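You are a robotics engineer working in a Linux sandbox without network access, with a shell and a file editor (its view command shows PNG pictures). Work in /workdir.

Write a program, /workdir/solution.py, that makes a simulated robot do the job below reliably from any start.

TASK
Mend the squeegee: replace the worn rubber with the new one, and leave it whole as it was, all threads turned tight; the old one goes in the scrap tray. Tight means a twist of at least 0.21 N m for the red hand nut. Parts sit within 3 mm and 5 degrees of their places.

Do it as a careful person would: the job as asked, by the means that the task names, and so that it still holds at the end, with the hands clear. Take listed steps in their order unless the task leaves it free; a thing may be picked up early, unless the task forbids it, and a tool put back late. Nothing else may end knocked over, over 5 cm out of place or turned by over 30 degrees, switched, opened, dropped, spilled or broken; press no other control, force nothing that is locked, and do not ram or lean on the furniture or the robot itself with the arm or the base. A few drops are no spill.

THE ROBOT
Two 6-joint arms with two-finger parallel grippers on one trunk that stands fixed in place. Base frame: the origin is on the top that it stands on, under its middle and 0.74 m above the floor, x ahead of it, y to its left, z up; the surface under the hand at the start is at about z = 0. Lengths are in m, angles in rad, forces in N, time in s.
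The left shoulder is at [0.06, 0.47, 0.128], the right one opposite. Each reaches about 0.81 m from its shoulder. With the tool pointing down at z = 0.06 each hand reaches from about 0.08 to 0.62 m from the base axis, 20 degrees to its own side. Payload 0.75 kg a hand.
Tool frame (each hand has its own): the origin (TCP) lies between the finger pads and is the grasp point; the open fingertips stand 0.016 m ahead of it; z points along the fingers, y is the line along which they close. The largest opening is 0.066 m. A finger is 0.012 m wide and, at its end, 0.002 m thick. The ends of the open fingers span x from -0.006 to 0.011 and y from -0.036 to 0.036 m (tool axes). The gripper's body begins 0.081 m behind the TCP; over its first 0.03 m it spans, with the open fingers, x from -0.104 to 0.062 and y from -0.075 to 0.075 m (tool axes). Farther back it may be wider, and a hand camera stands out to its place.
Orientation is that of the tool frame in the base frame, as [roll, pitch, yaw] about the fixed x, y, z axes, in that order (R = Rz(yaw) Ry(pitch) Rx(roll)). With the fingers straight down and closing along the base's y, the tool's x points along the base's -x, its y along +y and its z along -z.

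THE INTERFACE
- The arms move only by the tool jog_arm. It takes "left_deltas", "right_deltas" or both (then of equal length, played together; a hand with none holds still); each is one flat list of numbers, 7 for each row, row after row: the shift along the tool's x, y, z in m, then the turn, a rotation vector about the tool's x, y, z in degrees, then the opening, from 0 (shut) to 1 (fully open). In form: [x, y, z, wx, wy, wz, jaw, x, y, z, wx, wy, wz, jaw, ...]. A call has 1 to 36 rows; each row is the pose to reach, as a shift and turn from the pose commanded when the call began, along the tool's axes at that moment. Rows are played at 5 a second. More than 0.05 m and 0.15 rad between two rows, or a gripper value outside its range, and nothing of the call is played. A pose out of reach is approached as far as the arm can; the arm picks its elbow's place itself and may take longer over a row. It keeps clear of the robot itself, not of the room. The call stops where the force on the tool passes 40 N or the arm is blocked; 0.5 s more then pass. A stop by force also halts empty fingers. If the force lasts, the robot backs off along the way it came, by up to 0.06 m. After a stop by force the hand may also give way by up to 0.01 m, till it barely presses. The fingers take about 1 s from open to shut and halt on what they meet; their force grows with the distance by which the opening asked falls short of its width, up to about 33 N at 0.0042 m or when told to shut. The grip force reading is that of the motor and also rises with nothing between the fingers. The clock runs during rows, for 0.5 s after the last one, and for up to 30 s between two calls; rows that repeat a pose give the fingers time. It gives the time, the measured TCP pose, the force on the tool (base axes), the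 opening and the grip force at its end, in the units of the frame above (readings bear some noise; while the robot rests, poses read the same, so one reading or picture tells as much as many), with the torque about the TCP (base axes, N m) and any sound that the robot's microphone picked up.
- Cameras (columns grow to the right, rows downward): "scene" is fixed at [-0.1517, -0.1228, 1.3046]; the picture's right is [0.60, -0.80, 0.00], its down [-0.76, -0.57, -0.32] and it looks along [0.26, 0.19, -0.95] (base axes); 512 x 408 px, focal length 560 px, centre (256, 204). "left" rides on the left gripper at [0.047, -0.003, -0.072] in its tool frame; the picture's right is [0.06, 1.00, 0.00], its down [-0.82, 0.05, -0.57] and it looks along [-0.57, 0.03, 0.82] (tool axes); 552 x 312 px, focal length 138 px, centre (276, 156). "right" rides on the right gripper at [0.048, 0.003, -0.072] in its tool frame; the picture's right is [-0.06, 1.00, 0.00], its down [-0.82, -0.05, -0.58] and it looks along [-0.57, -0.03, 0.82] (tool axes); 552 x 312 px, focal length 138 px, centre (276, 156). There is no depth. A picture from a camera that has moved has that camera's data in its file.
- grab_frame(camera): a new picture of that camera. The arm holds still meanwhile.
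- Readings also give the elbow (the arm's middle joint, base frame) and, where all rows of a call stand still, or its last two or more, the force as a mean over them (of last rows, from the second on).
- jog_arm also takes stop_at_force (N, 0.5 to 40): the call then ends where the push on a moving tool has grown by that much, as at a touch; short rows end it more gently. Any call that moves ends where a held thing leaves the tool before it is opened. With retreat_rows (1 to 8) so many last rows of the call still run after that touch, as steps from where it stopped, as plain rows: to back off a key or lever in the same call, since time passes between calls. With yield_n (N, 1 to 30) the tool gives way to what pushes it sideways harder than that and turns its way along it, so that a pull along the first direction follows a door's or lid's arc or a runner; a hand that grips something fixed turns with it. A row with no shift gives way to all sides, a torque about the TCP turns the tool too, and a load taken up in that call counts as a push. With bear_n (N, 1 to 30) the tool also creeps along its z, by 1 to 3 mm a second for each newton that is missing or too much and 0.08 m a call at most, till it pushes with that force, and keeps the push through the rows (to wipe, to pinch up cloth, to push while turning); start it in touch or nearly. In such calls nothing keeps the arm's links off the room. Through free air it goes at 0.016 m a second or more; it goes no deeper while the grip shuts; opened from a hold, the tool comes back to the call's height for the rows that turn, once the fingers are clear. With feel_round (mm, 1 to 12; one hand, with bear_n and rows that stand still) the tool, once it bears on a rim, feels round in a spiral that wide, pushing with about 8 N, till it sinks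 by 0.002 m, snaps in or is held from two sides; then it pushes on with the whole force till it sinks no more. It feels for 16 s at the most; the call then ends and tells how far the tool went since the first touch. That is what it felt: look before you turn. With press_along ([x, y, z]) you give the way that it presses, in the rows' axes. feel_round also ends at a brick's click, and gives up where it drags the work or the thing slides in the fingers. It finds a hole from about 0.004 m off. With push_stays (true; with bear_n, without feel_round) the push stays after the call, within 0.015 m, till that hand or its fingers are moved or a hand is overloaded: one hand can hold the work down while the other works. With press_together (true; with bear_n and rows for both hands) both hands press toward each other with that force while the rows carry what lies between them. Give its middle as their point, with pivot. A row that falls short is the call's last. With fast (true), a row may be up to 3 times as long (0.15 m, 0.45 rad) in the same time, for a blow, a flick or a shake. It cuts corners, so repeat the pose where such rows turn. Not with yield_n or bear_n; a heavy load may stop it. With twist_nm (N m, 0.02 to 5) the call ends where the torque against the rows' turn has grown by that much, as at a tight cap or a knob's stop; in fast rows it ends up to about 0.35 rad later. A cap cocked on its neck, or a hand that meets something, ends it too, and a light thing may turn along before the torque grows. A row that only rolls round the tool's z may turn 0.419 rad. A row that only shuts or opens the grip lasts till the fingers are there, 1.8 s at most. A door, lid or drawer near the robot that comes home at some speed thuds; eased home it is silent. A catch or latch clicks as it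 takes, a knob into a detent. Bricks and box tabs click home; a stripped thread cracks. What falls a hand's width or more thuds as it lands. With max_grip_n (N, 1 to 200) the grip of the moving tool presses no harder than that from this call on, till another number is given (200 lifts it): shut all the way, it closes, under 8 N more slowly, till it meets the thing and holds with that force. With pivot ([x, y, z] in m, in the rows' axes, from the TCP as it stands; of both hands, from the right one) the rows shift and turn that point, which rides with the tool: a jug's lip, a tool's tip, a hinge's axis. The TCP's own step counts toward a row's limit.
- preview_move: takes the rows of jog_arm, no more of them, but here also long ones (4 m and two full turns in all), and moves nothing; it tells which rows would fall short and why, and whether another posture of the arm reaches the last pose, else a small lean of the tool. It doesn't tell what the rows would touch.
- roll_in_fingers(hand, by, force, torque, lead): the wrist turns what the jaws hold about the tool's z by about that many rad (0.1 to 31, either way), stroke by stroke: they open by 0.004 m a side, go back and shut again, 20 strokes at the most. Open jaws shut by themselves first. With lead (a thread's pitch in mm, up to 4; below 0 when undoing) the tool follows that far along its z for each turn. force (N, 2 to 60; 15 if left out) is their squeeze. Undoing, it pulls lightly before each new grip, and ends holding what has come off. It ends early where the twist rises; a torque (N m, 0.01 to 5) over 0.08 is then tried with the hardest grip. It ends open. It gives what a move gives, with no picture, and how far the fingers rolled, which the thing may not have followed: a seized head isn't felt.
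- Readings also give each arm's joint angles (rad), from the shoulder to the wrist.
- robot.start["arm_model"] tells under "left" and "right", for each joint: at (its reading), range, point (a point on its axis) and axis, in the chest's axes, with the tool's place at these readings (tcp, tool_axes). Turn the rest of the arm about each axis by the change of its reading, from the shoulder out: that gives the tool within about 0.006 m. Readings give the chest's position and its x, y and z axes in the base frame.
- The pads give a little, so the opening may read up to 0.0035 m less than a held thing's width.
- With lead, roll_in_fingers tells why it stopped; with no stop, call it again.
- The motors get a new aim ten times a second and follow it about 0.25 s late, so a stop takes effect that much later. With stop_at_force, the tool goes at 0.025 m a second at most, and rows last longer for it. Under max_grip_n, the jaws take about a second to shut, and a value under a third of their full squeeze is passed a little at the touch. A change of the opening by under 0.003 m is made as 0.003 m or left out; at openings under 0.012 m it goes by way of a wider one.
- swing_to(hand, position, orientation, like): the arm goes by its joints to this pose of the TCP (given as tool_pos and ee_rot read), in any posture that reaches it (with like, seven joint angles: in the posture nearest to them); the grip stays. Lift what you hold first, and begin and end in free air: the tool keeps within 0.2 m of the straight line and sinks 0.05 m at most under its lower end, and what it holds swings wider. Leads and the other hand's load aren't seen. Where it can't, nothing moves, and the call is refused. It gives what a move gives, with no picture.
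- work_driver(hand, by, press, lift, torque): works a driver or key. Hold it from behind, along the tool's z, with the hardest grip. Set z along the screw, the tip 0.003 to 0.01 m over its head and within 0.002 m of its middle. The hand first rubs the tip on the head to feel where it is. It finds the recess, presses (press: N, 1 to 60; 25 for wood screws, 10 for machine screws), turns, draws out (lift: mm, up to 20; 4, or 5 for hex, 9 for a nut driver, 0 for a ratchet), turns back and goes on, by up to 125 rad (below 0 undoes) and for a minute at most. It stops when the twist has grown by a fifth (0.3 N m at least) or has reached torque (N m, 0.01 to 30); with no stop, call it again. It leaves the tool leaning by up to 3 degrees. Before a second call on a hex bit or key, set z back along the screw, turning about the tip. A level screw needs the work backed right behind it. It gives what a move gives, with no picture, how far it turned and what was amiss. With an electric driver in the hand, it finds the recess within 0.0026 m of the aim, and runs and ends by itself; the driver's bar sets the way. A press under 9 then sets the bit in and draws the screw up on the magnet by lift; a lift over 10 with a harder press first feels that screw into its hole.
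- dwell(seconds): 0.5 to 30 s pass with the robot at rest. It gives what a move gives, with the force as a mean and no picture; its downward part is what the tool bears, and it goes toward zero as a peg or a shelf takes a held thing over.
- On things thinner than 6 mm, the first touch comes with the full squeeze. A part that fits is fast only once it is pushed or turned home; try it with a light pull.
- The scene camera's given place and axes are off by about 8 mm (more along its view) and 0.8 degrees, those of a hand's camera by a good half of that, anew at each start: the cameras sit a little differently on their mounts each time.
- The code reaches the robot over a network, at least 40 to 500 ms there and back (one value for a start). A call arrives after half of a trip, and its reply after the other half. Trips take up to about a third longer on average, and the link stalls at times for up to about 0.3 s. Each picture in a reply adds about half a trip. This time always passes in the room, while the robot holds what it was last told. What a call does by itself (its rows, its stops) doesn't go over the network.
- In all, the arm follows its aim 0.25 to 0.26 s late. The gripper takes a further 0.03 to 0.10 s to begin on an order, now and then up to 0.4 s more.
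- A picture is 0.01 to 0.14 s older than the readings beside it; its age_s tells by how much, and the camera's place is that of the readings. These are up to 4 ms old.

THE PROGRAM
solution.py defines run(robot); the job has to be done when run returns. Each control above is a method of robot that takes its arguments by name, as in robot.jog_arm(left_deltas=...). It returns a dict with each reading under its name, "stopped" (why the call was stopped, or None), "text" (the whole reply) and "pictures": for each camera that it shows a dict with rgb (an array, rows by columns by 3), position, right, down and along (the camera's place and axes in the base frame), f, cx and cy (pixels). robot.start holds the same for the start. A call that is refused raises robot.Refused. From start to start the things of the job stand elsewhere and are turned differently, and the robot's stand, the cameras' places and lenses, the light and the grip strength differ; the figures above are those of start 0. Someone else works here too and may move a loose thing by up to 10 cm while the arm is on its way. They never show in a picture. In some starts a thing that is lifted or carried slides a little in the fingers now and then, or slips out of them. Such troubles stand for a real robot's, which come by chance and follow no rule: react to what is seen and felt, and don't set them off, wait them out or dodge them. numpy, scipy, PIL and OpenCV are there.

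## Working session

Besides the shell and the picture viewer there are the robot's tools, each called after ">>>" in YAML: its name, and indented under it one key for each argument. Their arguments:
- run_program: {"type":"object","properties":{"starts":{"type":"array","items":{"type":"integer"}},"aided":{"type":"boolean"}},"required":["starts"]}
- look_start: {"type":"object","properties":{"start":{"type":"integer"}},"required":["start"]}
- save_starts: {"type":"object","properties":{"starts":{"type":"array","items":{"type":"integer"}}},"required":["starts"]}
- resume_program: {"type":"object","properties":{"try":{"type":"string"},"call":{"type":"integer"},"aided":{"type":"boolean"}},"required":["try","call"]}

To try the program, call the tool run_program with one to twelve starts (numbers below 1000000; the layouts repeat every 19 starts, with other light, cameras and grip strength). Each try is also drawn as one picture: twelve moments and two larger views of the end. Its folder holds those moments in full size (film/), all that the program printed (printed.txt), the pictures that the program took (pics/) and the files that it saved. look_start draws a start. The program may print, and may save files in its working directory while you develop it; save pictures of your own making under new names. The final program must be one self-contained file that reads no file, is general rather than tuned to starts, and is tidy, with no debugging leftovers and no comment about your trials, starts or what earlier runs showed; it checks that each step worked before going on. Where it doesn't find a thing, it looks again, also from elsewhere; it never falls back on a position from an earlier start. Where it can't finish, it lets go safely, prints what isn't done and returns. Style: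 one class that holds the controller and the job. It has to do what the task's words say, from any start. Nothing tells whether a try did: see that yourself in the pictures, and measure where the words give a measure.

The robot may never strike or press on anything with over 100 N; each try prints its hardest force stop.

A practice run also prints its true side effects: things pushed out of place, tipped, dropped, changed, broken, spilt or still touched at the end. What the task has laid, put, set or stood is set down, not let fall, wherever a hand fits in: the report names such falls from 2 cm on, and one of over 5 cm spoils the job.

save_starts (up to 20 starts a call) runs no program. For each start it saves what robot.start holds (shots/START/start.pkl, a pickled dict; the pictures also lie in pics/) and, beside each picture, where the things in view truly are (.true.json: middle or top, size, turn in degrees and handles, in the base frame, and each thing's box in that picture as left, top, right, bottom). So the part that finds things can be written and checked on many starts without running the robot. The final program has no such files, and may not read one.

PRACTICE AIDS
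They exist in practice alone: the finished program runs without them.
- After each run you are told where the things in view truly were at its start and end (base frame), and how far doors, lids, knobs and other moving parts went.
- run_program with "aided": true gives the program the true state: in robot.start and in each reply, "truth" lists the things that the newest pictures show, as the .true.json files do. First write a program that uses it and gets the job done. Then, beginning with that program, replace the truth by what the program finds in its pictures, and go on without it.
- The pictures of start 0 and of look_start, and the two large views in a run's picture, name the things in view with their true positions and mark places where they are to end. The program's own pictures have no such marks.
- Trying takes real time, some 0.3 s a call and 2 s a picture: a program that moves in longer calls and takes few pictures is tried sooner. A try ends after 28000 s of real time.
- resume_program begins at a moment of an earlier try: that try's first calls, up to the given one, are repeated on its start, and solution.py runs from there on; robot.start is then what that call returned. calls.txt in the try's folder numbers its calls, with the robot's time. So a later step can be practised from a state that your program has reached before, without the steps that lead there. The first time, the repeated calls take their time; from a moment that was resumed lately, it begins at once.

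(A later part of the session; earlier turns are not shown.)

>>> run_program:
  starts: [7,8,9,10,11,12,13,14,15,16,17,18]
  aided: true

```text
start 7: the program ran to its end; ended at 884 s after 458 calls; force stops 1, the hardest at 40 N; side effects: none; picture: runs/023_start7/film.png
truly, at the start (base frame, m): new rubber middle [0.174, -0.112, 0.005], turned -84.0 degrees; clamp bar middle [0.28, -0.1, 0.035], turned -90.0 degrees; red hand nut middle [0.28, -0.045, 0.049], turned -90.0 degrees; red hand nut middle [0.28, -0.155, 0.049], turned -90.0 degrees; worn rubber middle [0.268, -0.1, 0.025], turned -90.0 degrees; scrap tray top [0.198, 0.174, 0.004], turned -95.0 degrees; squeegee handle middle [0.31, -0.1, 0.032], turned -90.0 degrees; leaflet middle [0.511, -0.057, 0.133], turned -100.0 degrees; scrap tray middle [0.198, 0.174, 0.015], turned -95.0 degrees
truly, at the end (base frame, m): new rubber middle [0.174, -0.112, 0.005], turned -84.0 degrees; clamp bar middle [0.065, -0.201, 0.006], turned -89.0 degrees; red hand nut middle [0.285, -0.297, 0.008], turned -110.0 degrees; red hand nut middle [0.205, -0.277, 0.008], turned -117.0 degrees; worn rubber middle [0.194, 0.146, 0.009], turned -93.0 degrees; scrap tray top [0.205, 0.167, 0.004], turned -92.0 degrees; scrap tray middle [0.205, 0.167, 0.015], turned -92.0 degrees; squeegee handle middle [0.31, -0.1, 0.032], turned -89.0 degrees; leaflet middle [0.511, -0.057, 0.133], turned -100.0 degrees
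TROUBLE scrap worn rubber: stopped in row 1 (left hand): the force on the tool passed its limit at 40 N (the readings are from after the stop); the co
TROUBLE scrap worn rubber: the worn rubber is nowhere to be seen
TROUBLE scrap worn rubber: the worn rubber is nowhere to be seen
TROUBLE scrap worn rubber: the worn rubber is nowhere to be seen
TROUBLE scrap worn rubber: the worn rubber is nowhere to be seen
TROUBLE scrap worn rubber: the worn rubber is nowhere to be seen
Not done: scrap worn rubber, put on new rubber, put on clamp bar, put on left nut, put on right nut.

start 8: the program ran to its end; ended at 1359 s after 724 calls; force stops 0; side effects: none; picture: runs/023_start8/film.png
truly, at the start (base frame, m): new rubber middle [0.331, -0.478, 0.005], turned 129.0 degrees; clamp bar middle [0.28, -0.1, 0.035], turned -90.0 degrees; red hand nut middle [0.28, -0.045, 0.049], turned -90.0 degrees; red hand nut middle [0.28, -0.155, 0.049], turned -90.0 degrees; worn rubber middle [0.268, -0.1, 0.025], turned -90.0 degrees; scrap tray top [0.376, 0.221, 0.004], turned -96.0 degrees; squeegee handle middle [0.31, -0.1, 0.032], turned -90.0 degrees; leaflet middle [0.601, -0.238, 0.133], turned -109.0 degrees; scrap tray middle [0.376, 0.221, 0.015], turned -96.0 degrees; blue ink tub middle [0.73, -0.56, 0.04], turned -78.0 degrees
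truly, at the end (base frame, m): new rubber middle [0.269, -0.098, 0.024], turned -91.0 degrees; clamp bar middle [0.281, -0.098, 0.035], turned -91.0 degrees; red hand nut middle [0.281, -0.044, 0.049], turned -131.0 degrees; red hand nut middle [0.279, -0.154, 0.049], turned -133.0 degrees; worn rubber middle [0.377, 0.223, 0.009], turned 84.0 degrees; scrap tray top [0.377, 0.22, 0.004], turned -96.0 degrees; scrap tray middle [0.377, 0.22, 0.015], turned -96.0 degrees; squeegee handle middle [0.31, -0.099, 0.032], turned -91.0 degrees; leaflet middle [0.601, -0.238, 0.133], turned -109.0 degrees
TROUBLE put on new rubber: the new rubber slipped out of the fingers
#367 SLID new rubber [-0.2  0.   5. ] [ 0.2  0.1 -0. ]
#595 TIGHTEN drag 0.18 twist 0.46 last 0.46 steps 1
#719 TIGHTEN drag 0.13 twist 0.42 last 0.42 steps 4
The squeegee is mended.

start 9: the program ran to its end; ended at 1230 s after 630 calls; force stops 0; side effects: none; picture: runs/023_start9/film.png
truly, at the start (base frame, m): new rubber middle [0.361, -0.394, 0.005], turned -21.0 degrees; clamp bar middle [0.28, -0.1, 0.035], turned -90.0 degrees; red hand nut middle [0.28, -0.045, 0.049], turned -90.0 degrees; red hand nut middle [0.28, -0.155, 0.049], turned -90.0 degrees; worn rubber middle [0.268, -0.1, 0.025], turned -90.0 degrees; scrap tray top [0.173, 0.181, 0.004], turned -87.0 degrees; squeegee handle middle [0.31, -0.1, 0.032], turned -90.0 degrees; leaflet middle [0.539, -0.075, 0.133], turned -77.0 degrees; scrap tray middle [0.173, 0.181, 0.015], turned -87.0 degrees
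truly, at the end (base frame, m): new rubber middle [0.268, -0.099, 0.024], turned -91.0 degrees; clamp bar middle [0.281, -0.099, 0.035], turned -91.0 degrees; red hand nut middle [0.281, -0.044, 0.049], turned -132.0 degrees; red hand nut middle [0.279, -0.154, 0.049], turned -78.0 degrees; worn rubber middle [0.173, 0.18, 0.009], turned -87.0 degrees; scrap tray top [0.173, 0.178, 0.004], turned -87.0 degrees; scrap tray middle [0.173, 0.178, 0.015], turned -87.0 degrees; squeegee handle middle [0.31, -0.1, 0.032], turned -91.0 degrees; leaflet middle [0.539, -0.075, 0.133], turned -77.0 degrees
#522 TIGHTEN drag 0.17 twist 0.43 last 0.43 steps 2
#625 TIGHTEN drag 0.12 twist 0.36 last 0.36 steps 2
The squeegee is mended.

start 10: the program ran to its end; ended at 836 s after 459 calls; force stops 0; side effects: none; picture: runs/023_start10/film.png
truly, at the start (base frame, m): new rubber middle [0.151, -0.163, 0.005], turned -101.0 degrees; clamp bar middle [0.28, 0.0, 0.035], turned -90.0 degrees; red hand nut middle [0.28, 0.055, 0.049], turned -90.0 degrees; red hand nut middle [0.28, -0.055, 0.049], turned -90.0 degrees; worn rubber middle [0.268, 0.0, 0.025], turned -90.0 degrees; scrap tray top [0.217, 0.304, 0.004], turned -105.0 degrees; squeegee handle middle [0.31, 0.0, 0.032], turned -90.0 degrees; scrap tray middle [0.217, 0.304, 0.015], turned -105.0 degrees; leaflet middle [0.573, 0.03, 0.133], turned -94.0 degrees
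truly, at the end (base frame, m): new rubber middle [0.151, -0.163, 0.005], turned -101.0 degrees; clamp bar middle [0.114, 0.091, 0.006], turned -59.0 degrees; red hand nut middle [0.313, 0.194, 0.008], turned -118.0 degrees; red hand nut middle [0.281, -0.202, 0.008], turned -111.0 degrees; worn rubber middle [0.234, 0.225, 0.035], turned -106.0 degrees; scrap tray top [0.217, 0.305, 0.004], turned -105.0 degrees; scrap tray middle [0.217, 0.305, 0.015], turned -105.0 degrees; squeegee handle middle [0.311, -0.001, 0.032], turned -90.0 degrees
#258 SLID clamp bar [ 2.  -0.1  2.2] [ 0.1 -0.3 -0.1]
#261 SLID clamp bar [0.4 0.1 3.8] [ 0.1 -0.6  0.1]
TROUBLE scrap worn rubber: the worn rubber slipped out of the fingers
TROUBLE scrap worn rubber: the worn rubber is nowhere to be seen
TROUBLE scrap worn rubber: the worn rubber is not where it seemed
TROUBLE scrap worn rubber: the worn rubber is not where it seemed
TROUBLE scrap worn rubber: the worn rubber is not where it seemed
TROUBLE scrap worn rubber: the worn rubber is not where it seemed
Not done: scrap worn rubber, put on new rubber, put on clamp bar, put on left nut, put on right nut.

start 11: the program ran to its end; ended at 1307 s after 685 calls; force stops 0; side effects: none; picture: runs/023_start11/film.png
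truly, at the start (base frame, m): new rubber middle [0.191, -0.219, 0.005], turned -125.0 degrees; clamp bar middle [0.28, 0.1, 0.035], turned -90.0 degrees; red hand nut middle [0.28, 0.155, 0.049], turned -90.0 degrees; red hand nut middle [0.28, 0.045, 0.049], turned -90.0 degrees; worn rubber middle [0.268, 0.1, 0.025], turned -90.0 degrees; scrap tray top [0.322, 0.396, 0.004], turned -76.0 degrees; scrap tray middle [0.322, 0.396, 0.015], turned -76.0 degrees; yellow ink tub middle [0.7, -0.49, 0.04], turned -110.0 degrees; squeegee handle middle [0.31, 0.1, 0.032], turned -90.0 degrees; blue ink tub middle [0.73, -0.36, 0.04], turned -78.0 degrees; leaflet middle [0.578, 0.0, 0.133], turned -75.0 degrees
truly, at the end (base frame, m): new rubber middle [0.269, 0.101, 0.024], turned -91.0 degrees; clamp bar middle [0.281, 0.1, 0.035], turned -90.0 degrees; red hand nut middle [0.281, 0.155, 0.049], turned -135.0 degrees; red hand nut middle [0.28, 0.045, 0.049], turned -163.0 degrees; worn rubber middle [0.318, 0.395, 0.009], turned 102.0 degrees; scrap tray top [0.318, 0.395, 0.004], turned -78.0 degrees; scrap tray middle [0.318, 0.395, 0.015], turned -78.0 degrees; squeegee handle middle [0.31, 0.1, 0.032], turned -90.0 degrees
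#546 TIGHTEN drag 0.15 twist 0.36 last 0.36 steps 1
#679 TIGHTEN drag 0.11 twist 0.47 last 0.47 steps 2
The squeegee is mended.

start 12: the program ran to its end; ended at 1060 s after 671 calls; force stops 0; side effects: none; picture: runs/023_start12/film.png
truly, at the start (base frame, m): new rubber middle [0.164, -0.279, 0.005], turned -180.0 degrees; clamp bar middle [0.28, -0.1, 0.035], turned -90.0 degrees; red hand nut middle [0.28, -0.045, 0.049], turned -90.0 degrees; red hand nut middle [0.28, -0.155, 0.049], turned -90.0 degrees; worn rubber middle [0.268, -0.1, 0.025], turned -90.0 degrees; scrap tray top [0.35, 0.194, 0.004], turned -96.0 degrees; squeegee handle middle [0.31, -0.1, 0.032], turned -90.0 degrees; scrap tray middle [0.35, 0.194, 0.015], turned -96.0 degrees; leaflet middle [0.571, -0.05, 0.133], turned -102.0 degrees; blue ink tub middle [0.73, -0.56, 0.04], turned -78.0 degrees
truly, at the end (base frame, m): new rubber middle [0.268, -0.1, 0.024], turned -91.0 degrees; clamp bar middle [0.281, -0.099, 0.035], turned -91.0 degrees; red hand nut middle [0.281, -0.045, 0.049], turned -145.0 degrees; red hand nut middle [0.279, -0.155, 0.049], turned -129.0 degrees; worn rubber middle [0.351, 0.194, 0.009], turned 84.0 degrees; scrap tray top [0.35, 0.194, 0.004], turned -96.0 degrees; scrap tray middle [0.35, 0.194, 0.015], turned -96.0 degrees; squeegee handle middle [0.31, -0.101, 0.032], turned -91.0 degrees
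#319 SLID worn rubber [-0.7 -0.1  2.7] [-0.2  0.3 -0.1]
#554 TIGHTEN drag 0.14 twist 0.36 last 0.36 steps 3
#666 TIGHTEN drag 0.11 twist 0.40 last 0.40 steps 2
The squeegee is mended.

start 13: the program ran to its end; ended at 1145 s after 716 calls; force stops 0; side effects: none; picture: runs/023_start13/film.png
truly, at the start (base frame, m): new rubber middle [0.265, -0.263, 0.005], turned -47.0 degrees; clamp bar middle [0.28, 0.0, 0.035], turned -90.0 degrees; red hand nut middle [0.28, 0.055, 0.049], turned -90.0 degrees; red hand nut middle [0.28, -0.055, 0.049], turned -90.0 degrees; worn rubber middle [0.268, 0.0, 0.025], turned -90.0 degrees; scrap tray top [0.325, 0.341, 0.004], turned -117.0 degrees; squeegee handle middle [0.31, 0.0, 0.032], turned -90.0 degrees; leaflet middle [0.558, -0.124, 0.133], turned -89.0 degrees; scrap tray middle [0.325, 0.341, 0.015], turned -117.0 degrees
truly, at the end (base frame, m): new rubber middle [0.269, 0.002, 0.024], turned -91.0 degrees; clamp bar middle [0.281, 0.002, 0.035], turned -91.0 degrees; red hand nut middle [0.281, 0.056, 0.049], turned 13.0 degrees; red hand nut middle [0.279, -0.054, 0.049], turned -141.0 degrees; worn rubber middle [0.323, 0.342, 0.009], turned -117.0 degrees; scrap tray top [0.323, 0.342, 0.004], turned -118.0 degrees; scrap tray middle [0.323, 0.342, 0.015], turned -118.0 degrees; leaflet middle [0.558, -0.124, 0.133], turned -89.0 degrees
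TROUBLE take off left nut: stopped in row 3 (left hand): the held thing left the tool; the commanded pose is now the measured one
TROUBLE take off left nut: the left nut is not on its stud
#163 SLID left nut [-0.9  0.1  1.9] [ 0.  -0.4 -0. ]
TROUBLE take off left nut: something lies under the left nut
#592 TIGHTEN drag 0.14 twist 0.38 last 0.38 steps 1
#711 TIGHTEN drag 0.12 twist 0.43 last 0.43 steps 5
The squeegee is mended.

start 14: the program ran to its end; ended at 1224 s after 735 calls; force stops 0; side effects: none; picture: runs/023_start14/film.png
truly, at the start (base frame, m): new rubber middle [0.069, -0.261, 0.005], turned -152.0 degrees; clamp bar middle [0.28, -0.1, 0.035], turned -90.0 degrees; red hand nut middle [0.28, -0.045, 0.049], turned -90.0 degrees; red hand nut middle [0.28, -0.155, 0.049], turned -90.0 degrees; worn rubber middle [0.268, -0.1, 0.025], turned -90.0 degrees; scrap tray top [0.329, 0.204, 0.004], turned -95.0 degrees; squeegee handle middle [0.31, -0.1, 0.032], turned -90.0 degrees; leaflet middle [0.529, -0.081, 0.133], turned -94.0 degrees; scrap tray middle [0.329, 0.204, 0.015], turned -95.0 degrees
truly, at the end (base frame, m): new rubber middle [0.268, -0.099, 0.024], turned -91.0 degrees; clamp bar middle [0.281, -0.099, 0.035], turned -90.0 degrees; red hand nut middle [0.281, -0.044, 0.049], turned -138.0 degrees; red hand nut middle [0.279, -0.154, 0.049], turned -138.0 degrees; worn rubber middle [0.325, 0.205, 0.009], turned 85.0 degrees; scrap tray top [0.324, 0.204, 0.004], turned -95.0 degrees; scrap tray middle [0.324, 0.204, 0.015], turned -95.0 degrees; squeegee handle middle [0.31, -0.099, 0.032], turned -91.0 degrees; leaflet middle [0.529, -0.081, 0.133], turned -94.0 degrees
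TROUBLE put on clamp bar: the clamp bar slipped out of the fingers
TROUBLE put on left nut: the left nut is not on its stud
#615 TIGHTEN drag 0.15 twist 0.41 last 0.41 steps 5
#730 TIGHTEN drag 0.17 twist 0.41 last 0.41 steps 2
The squeegee is mended.

start 15: the program ran to its end; ended at 1170 s after 664 calls; force stops 0; side effects: none; picture: runs/023_start15/film.png
truly, at the start (base frame, m): new rubber middle [0.394, -0.336, 0.005], turned -22.0 degrees; clamp bar middle [0.28, 0.0, 0.035], turned -90.0 degrees; red hand nut middle [0.28, 0.055, 0.049], turned -90.0 degrees; red hand nut middle [0.28, -0.055, 0.049], turned -90.0 degrees; worn rubber middle [0.268, 0.0, 0.025], turned -90.0 degrees; scrap tray top [0.257, 0.283, 0.004], turned -72.0 degrees; squeegee handle middle [0.31, 0.0, 0.032], turned -90.0 degrees; leaflet middle [0.538, 0.103, 0.133], turned -70.0 degrees; scrap tray middle [0.257, 0.283, 0.015], turned -72.0 degrees
truly, at the end (base frame, m): new rubber middle [0.268, 0.002, 0.024], turned -91.0 degrees; clamp bar middle [0.281, 0.001, 0.035], turned -91.0 degrees; red hand nut middle [0.281, 0.056, 0.049], turned -148.0 degrees; red hand nut middle [0.279, -0.054, 0.049], turned -142.0 degrees; worn rubber middle [0.255, 0.281, 0.009], turned -72.0 degrees; scrap tray top [0.255, 0.282, 0.004], turned -72.0 degrees; scrap tray middle [0.255, 0.282, 0.015], turned -72.0 degrees; leaflet middle [0.538, 0.103, 0.133], turned -70.0 degrees; squeegee handle middle [0.31, 0.001, 0.032], turned -91.0 degrees
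#530 TIGHTEN drag 0.14 twist 0.55 last 0.55 steps 3
#659 TIGHTEN drag 0.10 twist 0.47 last 0.47 steps 1
The squeegee is mended.

start 16: the program ran to its end; ended at 1540 s after 920 calls; force stops 0; side effects: none; picture: runs/023_start16/film.png
truly, at the start (base frame, m): new rubber middle [0.223, -0.274, 0.005], turned -132.0 degrees; clamp bar middle [0.23, 0.05, 0.035], turned -90.0 degrees; red hand nut middle [0.23, 0.105, 0.049], turned -90.0 degrees; red hand nut middle [0.23, -0.005, 0.049], turned -90.0 degrees; worn rubber middle [0.218, 0.05, 0.025], turned -90.0 degrees; scrap tray top [0.253, 0.386, 0.004], turned -116.0 degrees; leaflet middle [0.503, -0.042, 0.133], turned -106.0 degrees; squeegee handle middle [0.26, 0.05, 0.032], turned -90.0 degrees; scrap tray middle [0.253, 0.386, 0.015], turned -116.0 degrees
truly, at the end (base frame, m): new rubber middle [0.218, 0.05, 0.024], turned -91.0 degrees; clamp bar middle [0.231, 0.049, 0.035], turned -90.0 degrees; red hand nut middle [0.231, 0.105, 0.049], turned -126.0 degrees; red hand nut middle [0.229, -0.005, 0.049], turned -134.0 degrees; worn rubber middle [0.255, 0.385, 0.009], turned 64.0 degrees; scrap tray top [0.256, 0.385, 0.004], turned -116.0 degrees; scrap tray middle [0.256, 0.385, 0.015], turned -116.0 degrees; squeegee handle middle [0.26, 0.05, 0.032], turned -91.0 degrees; leaflet middle [0.503, -0.042, 0.133], turned -106.0 degrees; blue ink tub middle [0.68, -0.41, 0.04], turned -78.0 degrees; yellow ink tub middle [0.65, -0.54, 0.04], turned -110.0 degrees
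TROUBLE put on new rubber: the new rubber cannot be made out in the fingers
TROUBLE put on new rubber: the new rubber cannot be made out in the fingers
TROUBLE put on new rubber: the new rubber cannot be made out in the fingers
TROUBLE put on new rubber: the new rubber cannot be made out in the fingers
TROUBLE put on new rubber: the new rubber cannot be made out in the fingers
#802 TIGHTEN drag 0.15 twist 0.47 last 0.47 steps 3
#915 TIGHTEN drag 0.14 twist 0.44 last 0.44 steps 3
The squeegee is mended.

start 17: the program ran to its end; ended at 1213 s after 640 calls; force stops 0; side effects: none; picture: runs/023_start17/film.png
truly, at the start (base frame, m): new rubber middle [0.36, -0.32, 0.005], turned -8.0 degrees; clamp bar middle [0.23, -0.05, 0.035], turned -90.0 degrees; red hand nut middle [0.23, 0.005, 0.049], turned -90.0 degrees; red hand nut middle [0.23, -0.105, 0.049], turned -90.0 degrees; worn rubber middle [0.218, -0.05, 0.025], turned -90.0 degrees; scrap tray top [0.266, 0.261, 0.004], turned -84.0 degrees; leaflet middle [0.528, 0.029, 0.133], turned -88.0 degrees; squeegee handle middle [0.26, -0.05, 0.032], turned -90.0 degrees; scrap tray middle [0.266, 0.261, 0.015], turned -84.0 degrees
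truly, at the end (base frame, m): new rubber middle [0.218, -0.049, 0.024], turned -91.0 degrees; clamp bar middle [0.231, -0.048, 0.035], turned -90.0 degrees; red hand nut middle [0.231, 0.006, 0.049], turned -132.0 degrees; red hand nut middle [0.229, -0.104, 0.049], turned -142.0 degrees; worn rubber middle [0.265, 0.261, 0.009], turned -84.0 degrees; scrap tray top [0.264, 0.262, 0.004], turned -84.0 degrees; scrap tray middle [0.264, 0.262, 0.015], turned -84.0 degrees; squeegee handle middle [0.26, -0.049, 0.032], turned -91.0 degrees
#214 SLID right nut [-0.4 -0.  -0.3] [-0.  -2.6 -0. ]
#525 TIGHTEN drag 0.15 twist 0.39 last 0.39 steps 9
#635 TIGHTEN drag 0.17 twist 0.39 last 0.39 steps 5
The squeegee is mended.

start 18: the program ran to its end; ended at 1076 s after 647 calls; force stops 0; side effects: none; picture: runs/023_start18/film.png
truly, at the start (base frame, m): new rubber middle [0.18, -0.298, 0.005], turned -119.0 degrees; clamp bar middle [0.28, 0.0, 0.035], turned -90.0 degrees; red hand nut middle [0.28, 0.055, 0.049], turned -90.0 degrees; red hand nut middle [0.28, -0.055, 0.049], turned -90.0 degrees; worn rubber middle [0.268, 0.0, 0.025], turned -90.0 degrees; scrap tray top [0.262, 0.316, 0.004], turned -112.0 degrees; squeegee handle middle [0.31, 0.0, 0.032], turned -90.0 degrees; scrap tray middle [0.262, 0.316, 0.015], turned -112.0 degrees; leaflet middle [0.588, -0.031, 0.133], turned -105.0 degrees
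truly, at the end (base frame, m): new rubber middle [0.268, 0.001, 0.024], turned -91.0 degrees; clamp bar middle [0.28, 0.001, 0.035], turned -91.0 degrees; red hand nut middle [0.281, 0.056, 0.049], turned -130.0 degrees; red hand nut middle [0.28, -0.054, 0.049], turned -149.0 degrees; worn rubber middle [0.258, 0.318, 0.009], turned -113.0 degrees; scrap tray top [0.258, 0.319, 0.004], turned -113.0 degrees; scrap tray middle [0.258, 0.319, 0.015], turned -113.0 degrees; squeegee handle middle [0.31, 0.001, 0.032], turned -91.0 degrees
#345 SLID new rubber [-1.8  0.1  0.1] [ -0.3 -19.9  -0.1]
#539 TIGHTEN drag 0.14 twist 0.42 last 0.42 steps 2
#642 TIGHTEN drag 0.15 twist 0.39 last 0.39 steps 1
The squeegee is mended.
```

```bash
cd /workdir && awk '/STEP scrap/{f=1} f' runs/023_start7/dev.txt | cut -c1-220 | head -70
```

```text
#246 t=381 STEP scrap worn rubber
  #249 v057.1 l identify [0.1 0.1 0.3] [-0.  -0.1  0. ] crade 0.83/0.75 wornr 0.91/0.57 new r 0.97/0.96 trayy 0.97/0.97
  AT tray [199.1 175.5  15. ] 174.0 ('true', [0.198, 0.174, 0.015], -95.0, 0)
  plan worn rubber ('left', np.float64(-90.0), np.float64(-22.0))
  #253 v058.1 l still_there [ 0.6 -1.2 -0.2] [-0.   0.1 -0. ] crade 0.90/0.77 hande 0.96/0.91 wornr 0.97/0.82 clamr 0.95/0.90 leftt 0.83/0.78 right 0.83/0.78 new r 0.93/0.57
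  #256 v059.1 l still_there [ 0.  -0.9 -0.3] [-0.   0.1 -0. ] crade 0.72/0.67 hande 0.91/0.83 wornr 0.92/0.78 clamr 0.93/0.75 leftt 0.81/0.80 right 0.83/0.78 new r 0.96/0.87
  #261 sink left -0.8 [ 0.  -0.3 -0.8] [-0.2  0.1  0.4] [0.8, -2.1, 3.1]
  #262 v060.1 l pick [-0.1 -0.3 -0.4] [ 0.   0.  -0.1] crade 0.67/0.00 hande 0.84/0.75 wornr 0.93/0.87 clamr 0.71/0.00 leftt 0.67/0.67 right 0.80/0.80 new r 0.96/0.88
  #264 v061.1 l pick [-0.  -0.3 -0.1] [-0.1  0.   0. ] crade 0.67/0.00 hande 0.71/0.68 wornr 0.86/0.77 clamr 0.67/0.00 leftt 0.69/0.67 right 0.75/0.75 new r 0.96/0.78
  #266 v062.1 l take [ 0.  -0.1 -0.1] [-0. -0. -0.] crade 0.67/0.00 hande 0.77/0.72 wornr 0.89/0.77 clamr 0.76/0.50 leftt 0.67/0.67 right 0.76/0.75 new r 0.96/0.78
  #270 v063.1 l take [-0.1 -0.1  0.2] [-0. -0.  0.] crade 0.35/0.10 hande 0.91/0.90 wornr 0.92/0.80 clamr 0.90/0.62 right 0.76/0.71 new r 0.96/0.75
  #274 v064.1 l take [ 0.1 -0.2  0.3] [-0. -0. -0.] crade 0.84/0.67 hande 0.95/0.50 wornr 0.87/0.86 clamr 0.94/0.87 right 0.69/0.67 new r 0.96/0.75
  #278 v065.1 l check_grasp [-1.4 -0.3  0.1] [-0.   0.1 -0.3] crade 0.88/0.71 hande 0.33/0.00 wornr 0.81/0.78 clamr 0.82/0.71 leftt 0.69/0.00 right 0.71/0.00 trayy 0.94/0.00
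  #278 v065.2 l check_grasp [-1.4 -0.3  0.1] [-0.   0.1 -0.3] crade 0.88/0.71 hande 0.33/0.00 wornr 0.83/0.80 clamr 0.82/0.71 leftt 0.69/0.00 right 0.71/0.00 trayy 0.85/0.00
  #280 v066.1 l check_grasp [-0.7 -0.  -0.1] [-0.   0.  -0.2] crade 0.83/0.67 hande 0.67/0.00 wornr 0.84/0.82 clamr 0.77/0.67 leftt 0.64/0.33 right 0.60/0.00 new r 0.84/0.75 trayy 0.90/0.73
  #285 sink left -1.4 [ 1.1  0.3 -1.4] [ 0.1 -0.4 -0.2] [-2.6, 1.5, 0.4]
  #289 sink left -0.9 [-0.   1.6 -0.9] [0.3 0.1 0.2] [-3.0, 5.0, 1.0]
  #291 sink left 1.7 [ 1.2 -2.4  1.7] [-0.5 -0.5  0.2] [2.7, 1.5, 9.9]
  #293 STOP stopped in row 1 (left hand): the force on the tool passed its limit at 40 N (the readings are from after the 
  #293 t=439 FAIL ['scrap', 'rise', 'step', 'play', 'send']
TROUBLE scrap worn rubber: stopped in row 1 (left hand): the force on the tool passed its limit at 40 N (the readings are from after the stop); the commanded pose is now the measured one
#294 t=441 STEP scrap worn rubber
  #298 v067.1 l identify [-0.2  1.7  0.6] [-0.1 -0.1  0.1] crade 0.97/0.90 new r 0.97/0.96 trayy 0.97/0.97
  AT tray [204.6 169.2  15. ] 177.0 ('true', [0.205, 0.167, 0.015], -92.0, 0)
  #300 v068.1 l identify [0.  0.2 0.1] [-0.1 -0.  -0.1] crade 0.97/0.92 hande 0.67/0.50 leftt 0.67/0.60 new r 0.96/0.96 trayy 0.95/0.95 wornr 0.00/0.00
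  #300 v068.2 l identify [0.  0.2 0.1] [-0.1 -0.  -0.1] crade 0.97/0.92 hande 0.67/0.50 leftt 0.67/0.60 new r 0.96/0.96 trayy 0.95/0.95 wornr 0.00/0.00
  #302 v069.1 l identify [0.2 0.6 1.4] [-0.  -0.1  0.1] crade 0.97/0.95 hande 0.86/0.71 leftt 0.78/0.75 right 0.82/0.78 new r 0.97/0.96 trayy 0.95/0.94 wornr 0.00/0.00
  #302 v069.2 l identify [0.2 0.6 1.4] [-0.  -0.1  0.1] crade 0.97/0.95 hande 0.86/0.71 leftt 0.78/0.75 right 0.82/0.78 new r 0.97/0.96 trayy 0.96/0.96 wornr 0.00/0.00
  #305 v070.1 l identify [-0.1  0.9  1. ] [0.  0.1 0.1] crade 0.94/0.94 hande 0.92/0.75 clamr 0.71/0.67 leftt 0.71/0.00 right 0.69/0.00 new r 0.91/0.86 trayy 0.80/0.50 wornr 0.00/0.00
  #305 v070.2 l identify [-0.1  0.9  1. ] [0.  0.1 0.1] crade 0.94/0.94 hande 0.92/0.75 clamr 0.71/0.67 leftt 0.71/0.00 right 0.69/0.00 new r 0.91/0.86 trayy 0.80/0.50 wornr 0.00/0.00
  #307 v071.1 l identify [ 0.1 -0.3  0.7] [0.1 0.1 0.2] crade 0.95/0.95 hande 0.95/0.86 clamr 0.33/0.00 leftt 0.75/0.67 right 0.76/0.71 new r 0.94/0.91 trayy 0.92/0.71 wornr 0.00/0.00
  #307 v071.2 l identify [ 0.1 -0.3  0.7] [0.1 0.1 0.2] crade 0.95/0.95 hande 0.95/0.86 clamr 0.33/0.00 leftt 0.75/0.67 right 0.76/0.71 new r 0.94/0.91 trayy 0.92/0.71 wornr 0.00/0.00
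  #311 v072.1 r identify [-0.   0.1  1.2] [ 0.1  0.1 -0.1] crade 0.97/0.90 hande 0.97/0.94 clamr 0.89/0.75 new r 0.94/0.87 trayy 0.82/0.70 wornr 0.00/0.00
  #311 v072.2 r identify [-0.   0.1  1.2] [ 0.1  0.1 -0.1] crade 0.97/0.90 hande 0.97/0.94 clamr 0.89/0.75 new r 0.94/0.87 trayy 0.82/0.70 wornr 0.00/0.00
  #315 v073.1 l identify [-0.5  0.6  0.1] [0.1 0.1 0.1] crade 0.84/0.83 hande 0.85/0.75 clamr 0.75/0.71 leftt 0.50/0.00 right 0.50/0.00 new r 0.86/0.78 trayy 0.67/0.36 wornr 0.00/0.00
  #315 v073.2 l identify [-0.5  0.6  0.1] [0.1 0.1 0.1] crade 0.84/0.83 hande 0.85/0.75 clamr 0.75/0.71 leftt 0.50/0.00 right 0.50/0.00 new r 0.86/0.78 trayy 0.67/0.36 wornr 0.00/0.00
  #319 v074.1 r identify [ 0.2 -0.   0.6] [ 0.1 -0.  -0.1] crade 0.95/0.93 hande 0.96/0.91 clamr 0.92/0.77 leftt 0.89/0.89 right 0.89/0.89 new r 0.92/0.88 trayy 0.73/0.55 wornr 0.00/0.00
  #319 v074.2 r identify [ 0.2 -0.   0.6] [ 0.1 -0.  -0.1] crade 0.95/0.93 hande 0.96/0.91 clamr 0.92/0.77 leftt 0.89/0.89 right 0.89/0.89 new r 0.92/0.88 trayy 0.73/0.55 wornr 0.00/0.00
  #321 v075.1 r identify [ 0.2 -0.6 -0. ] [-0.1 -0.   0. ] crade 0.85/0.78 hande 0.77/0.67 clamr 0.20/0.00 leftt 0.87/0.83 right 0.85/0.83 new r 0.90/0.86 trayy 0.69/0.52 wornr 0.00/0.00
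  #321 v075.2 r identify [ 0.2 -0.6 -0. ] [-0.1 -0.   0. ] crade 0.85/0.78 hande 0.77/0.67 clamr 0.20/0.00 leftt 0.87/0.83 right 0.85/0.83 new r 0.90/0.86 trayy 0.69/0.52 wornr 0.00/0.00
  #321 t=502 FAIL ['scrap', 'bring', 'pick', 'find', 'find']
TROUBLE scrap worn rubber: the worn rubber is nowhere to be seen
#321 t=502 STEP scrap worn rubber
  #325 v076.1 l identify [-0.1  0.7  0.5] [-0.1 -0.1 -0. ] crade 0.97/0.91 hande 0.80/0.50 leftt 0.50/0.33 new r 0.97/0.96 trayy 0.96/0.96
  AT tray [204.8 168.4  15. ] 177.0 ('true', [0.205, 0.167, 0.015], -92.0, 0)
  #327 v077.1 l identify [-0.2  0.1  0.1] [-0.  0. -0.] crade 0.97/0.92 hande 0.69/0.50 leftt 0.64/0.60 new r 0.97/0.96 trayy 0.96/0.96 wornr 0.00/0.00
  #327 v077.2 l identify [-0.2  0.1  0.1] [-0.  0. -0.] crade 0.97/0.92 hande 0.69/0.50 leftt 0.64/0.60 new r 0.97/0.96 trayy 0.96/0.96 wornr 0.00/0.00
  #329 v078.1 l identify [0.2 0.4 1.4] [-0.1 -0.   0.1] crade 0.97/0.95 hande 0.83/0.71 leftt 0.78/0.75 right 0.78/0.78 new r 0.97/0.96 trayy 0.96/0.96 wornr 0.00/0.00
  #329 v078.2 l identify [0.2 0.4 1.4] [-0.1 -0.   0.1] crade 0.97/0.95 hande 0.83/0.75 leftt 0.78/0.75 right 0.78/0.78 new r 0.97/0.96 trayy 0.96/0.96 wornr 0.00/0.00
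  #332 v079.1 l identify [-0.2  0.7  0.9] [0.1 0.1 0.1] crade 0.92/0.90 hande 0.92/0.75 clamr 0.76/0.67 leftt 0.71/0.00 right 0.69/0.00 new r 0.91/0.86 trayy 0.82/0.56 wornr 0.00/0.00
  #332 v079.2 l identify [-0.2  0.7  0.9] [0.1 0.1 0.1] crade 0.92/0.90 hande 0.92/0.75 clamr 0.76/0.67 leftt 0.71/0.00 right 0.69/0.00 new r 0.91/0.86 trayy 0.82/0.56 wornr 0.00/0.00
  #334 v080.1 l identify [ 0.2 -0.2  0.7] [0.2 0.  0.2] crade 0.96/0.96 hande 0.95/0.86 clamr 0.33/0.00 leftt 0.75/0.67 right 0.78/0.75 new r 0.94/0.91 trayy 0.93/0.76 wornr 0.00/0.00
  #334 v080.2 l identify [ 0.2 -0.2  0.7] [0.2 0.  0.2] crade 0.96/0.96 hande 0.95/0.86 clamr 0.33/0.00 leftt 0.75/0.67 right 0.78/0.75 new r 0.94/0.91 trayy 0.93/0.76 wornr 0.00/0.00
  #337 v081.1 r identify [0.1 0.  1.1] [ 0.1  0.1 -0.1] crade 0.96/0.90 hande 0.96/0.84 clamr 0.83/0.69 new r 0.97/0.91 trayy 0.75/0.58 wornr 0.00/0.00
  #337 v081.2 r identify [0.1 0.  1.1] [ 0.1  0.1 -0.1] crade 0.96/0.90 hande 0.96/0.84 clamr 0.83/0.69 new r 0.97/0.91 trayy 0.75/0.58 wornr 0.00/0.00
  #337 v081.3 r identify [0.1 0.2 1.1] [ 0.   0.1 -0.1] crade 0.96/0.90 hande 0.96/0.84 clamr 0.83/0.69 new r 0.97/0.91 trayy 0.75/0.62 wornr 0.42/0.25
  #340 v082.1 l identify [-0.4  3.7  0.3] [ 0.3 -0.   0. ] wornr 0.34/0.00
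  #343 v083.1 l identify [-0.6  0.5  0.1] [0.1 0.1 0. ] crade 0.89/0.88 hande 0.85/0.78 clamr 0.75/0.71 leftt 0.50/0.00 right 0.56/0.00 new r 0.87/0.80 trayy 0.73/0.44 wornr 0.00/0.00
  #343 v083.2 l identify [-0.6  0.5  0.1] [0.1 0.1 0. ] crade 0.89/0.88 hande 0.85/0.78 clamr 0.75/0.71 leftt 0.50/0.00 right 0.56/0.00 new r 0.87/0.80 trayy 0.73/0.44 wornr 0.00/0.00
  #347 v084.1 r identify [0.1 0.1 0.6] [0.1 0.1 0. ] crade 0.94/0.93 hande 0.96/0.91 clamr 0.95/0.86 leftt 0.89/0.89 right 0.89/0.89 new r 0.94/0.92 trayy 0.71/0.53 wornr 0.62/0.50
  #347 v084.2 r identify [ 0.  -0.1  0.6] [0.1 0.  0. ] crade 0.94/0.93 hande 0.96/0.91 clamr 0.95/0.86 leftt 0.89/0.89 right 0.89/0.89 new r 0.94/0.92 trayy 0.71/0.53 wornr 0.00/0.00
  #350 v085.1 l identify [-0.4  3.8  0.3] [ 0.3 -0.   0. ] wornr 0.33/0.00
  #354 v086.1 r identify [ 0.3 -0.5 -0. ] [-0.1 -0.   0. ] crade 0.86/0.83 hande 0.77/0.67 clamr 0.20/0.00 leftt 0.87/0.83 right 0.85/0.83 new r 0.90/0.86 trayy 0.69/0.52 wornr 0.31/0.30
  #354 v086.2 r identify [ 0.3 -0.5 -0. ] [-0.1 -0.  -0. ] crade 0.87/0.83 hande 0.77/0.67 clamr 0.20/0.00 leftt 0.87/0.83 right 0.85/0.83 new r 0.90/0.86 trayy 0.69/0.52 wornr 0.00/0.00
  #354 t=590 FAIL ['scrap', 'bring', 'pick', 'find', 'find']
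TROUBLE scrap worn rubber: the worn rubber is nowhere to be seen
#354 t=590 STEP scrap worn rubber
  #358 v087.1 l identify [-0.   0.2  0.2] [-0.  -0.1  0.1] crade 0.97/0.92 hande 0.75/0.50 leftt 0.56/0.50 new r 0.97/0.96 trayy 0.95/0.94
  AT tray [204.8 168.2  15. ] 177.0 ('true', [0.205, 0.167, 0.015], -92.0, 0)
  #361 v088.1 l identify [-0.5  3.7  0.3] [ 0.3 -0.   0. ] wornr 0.33/0.00
```

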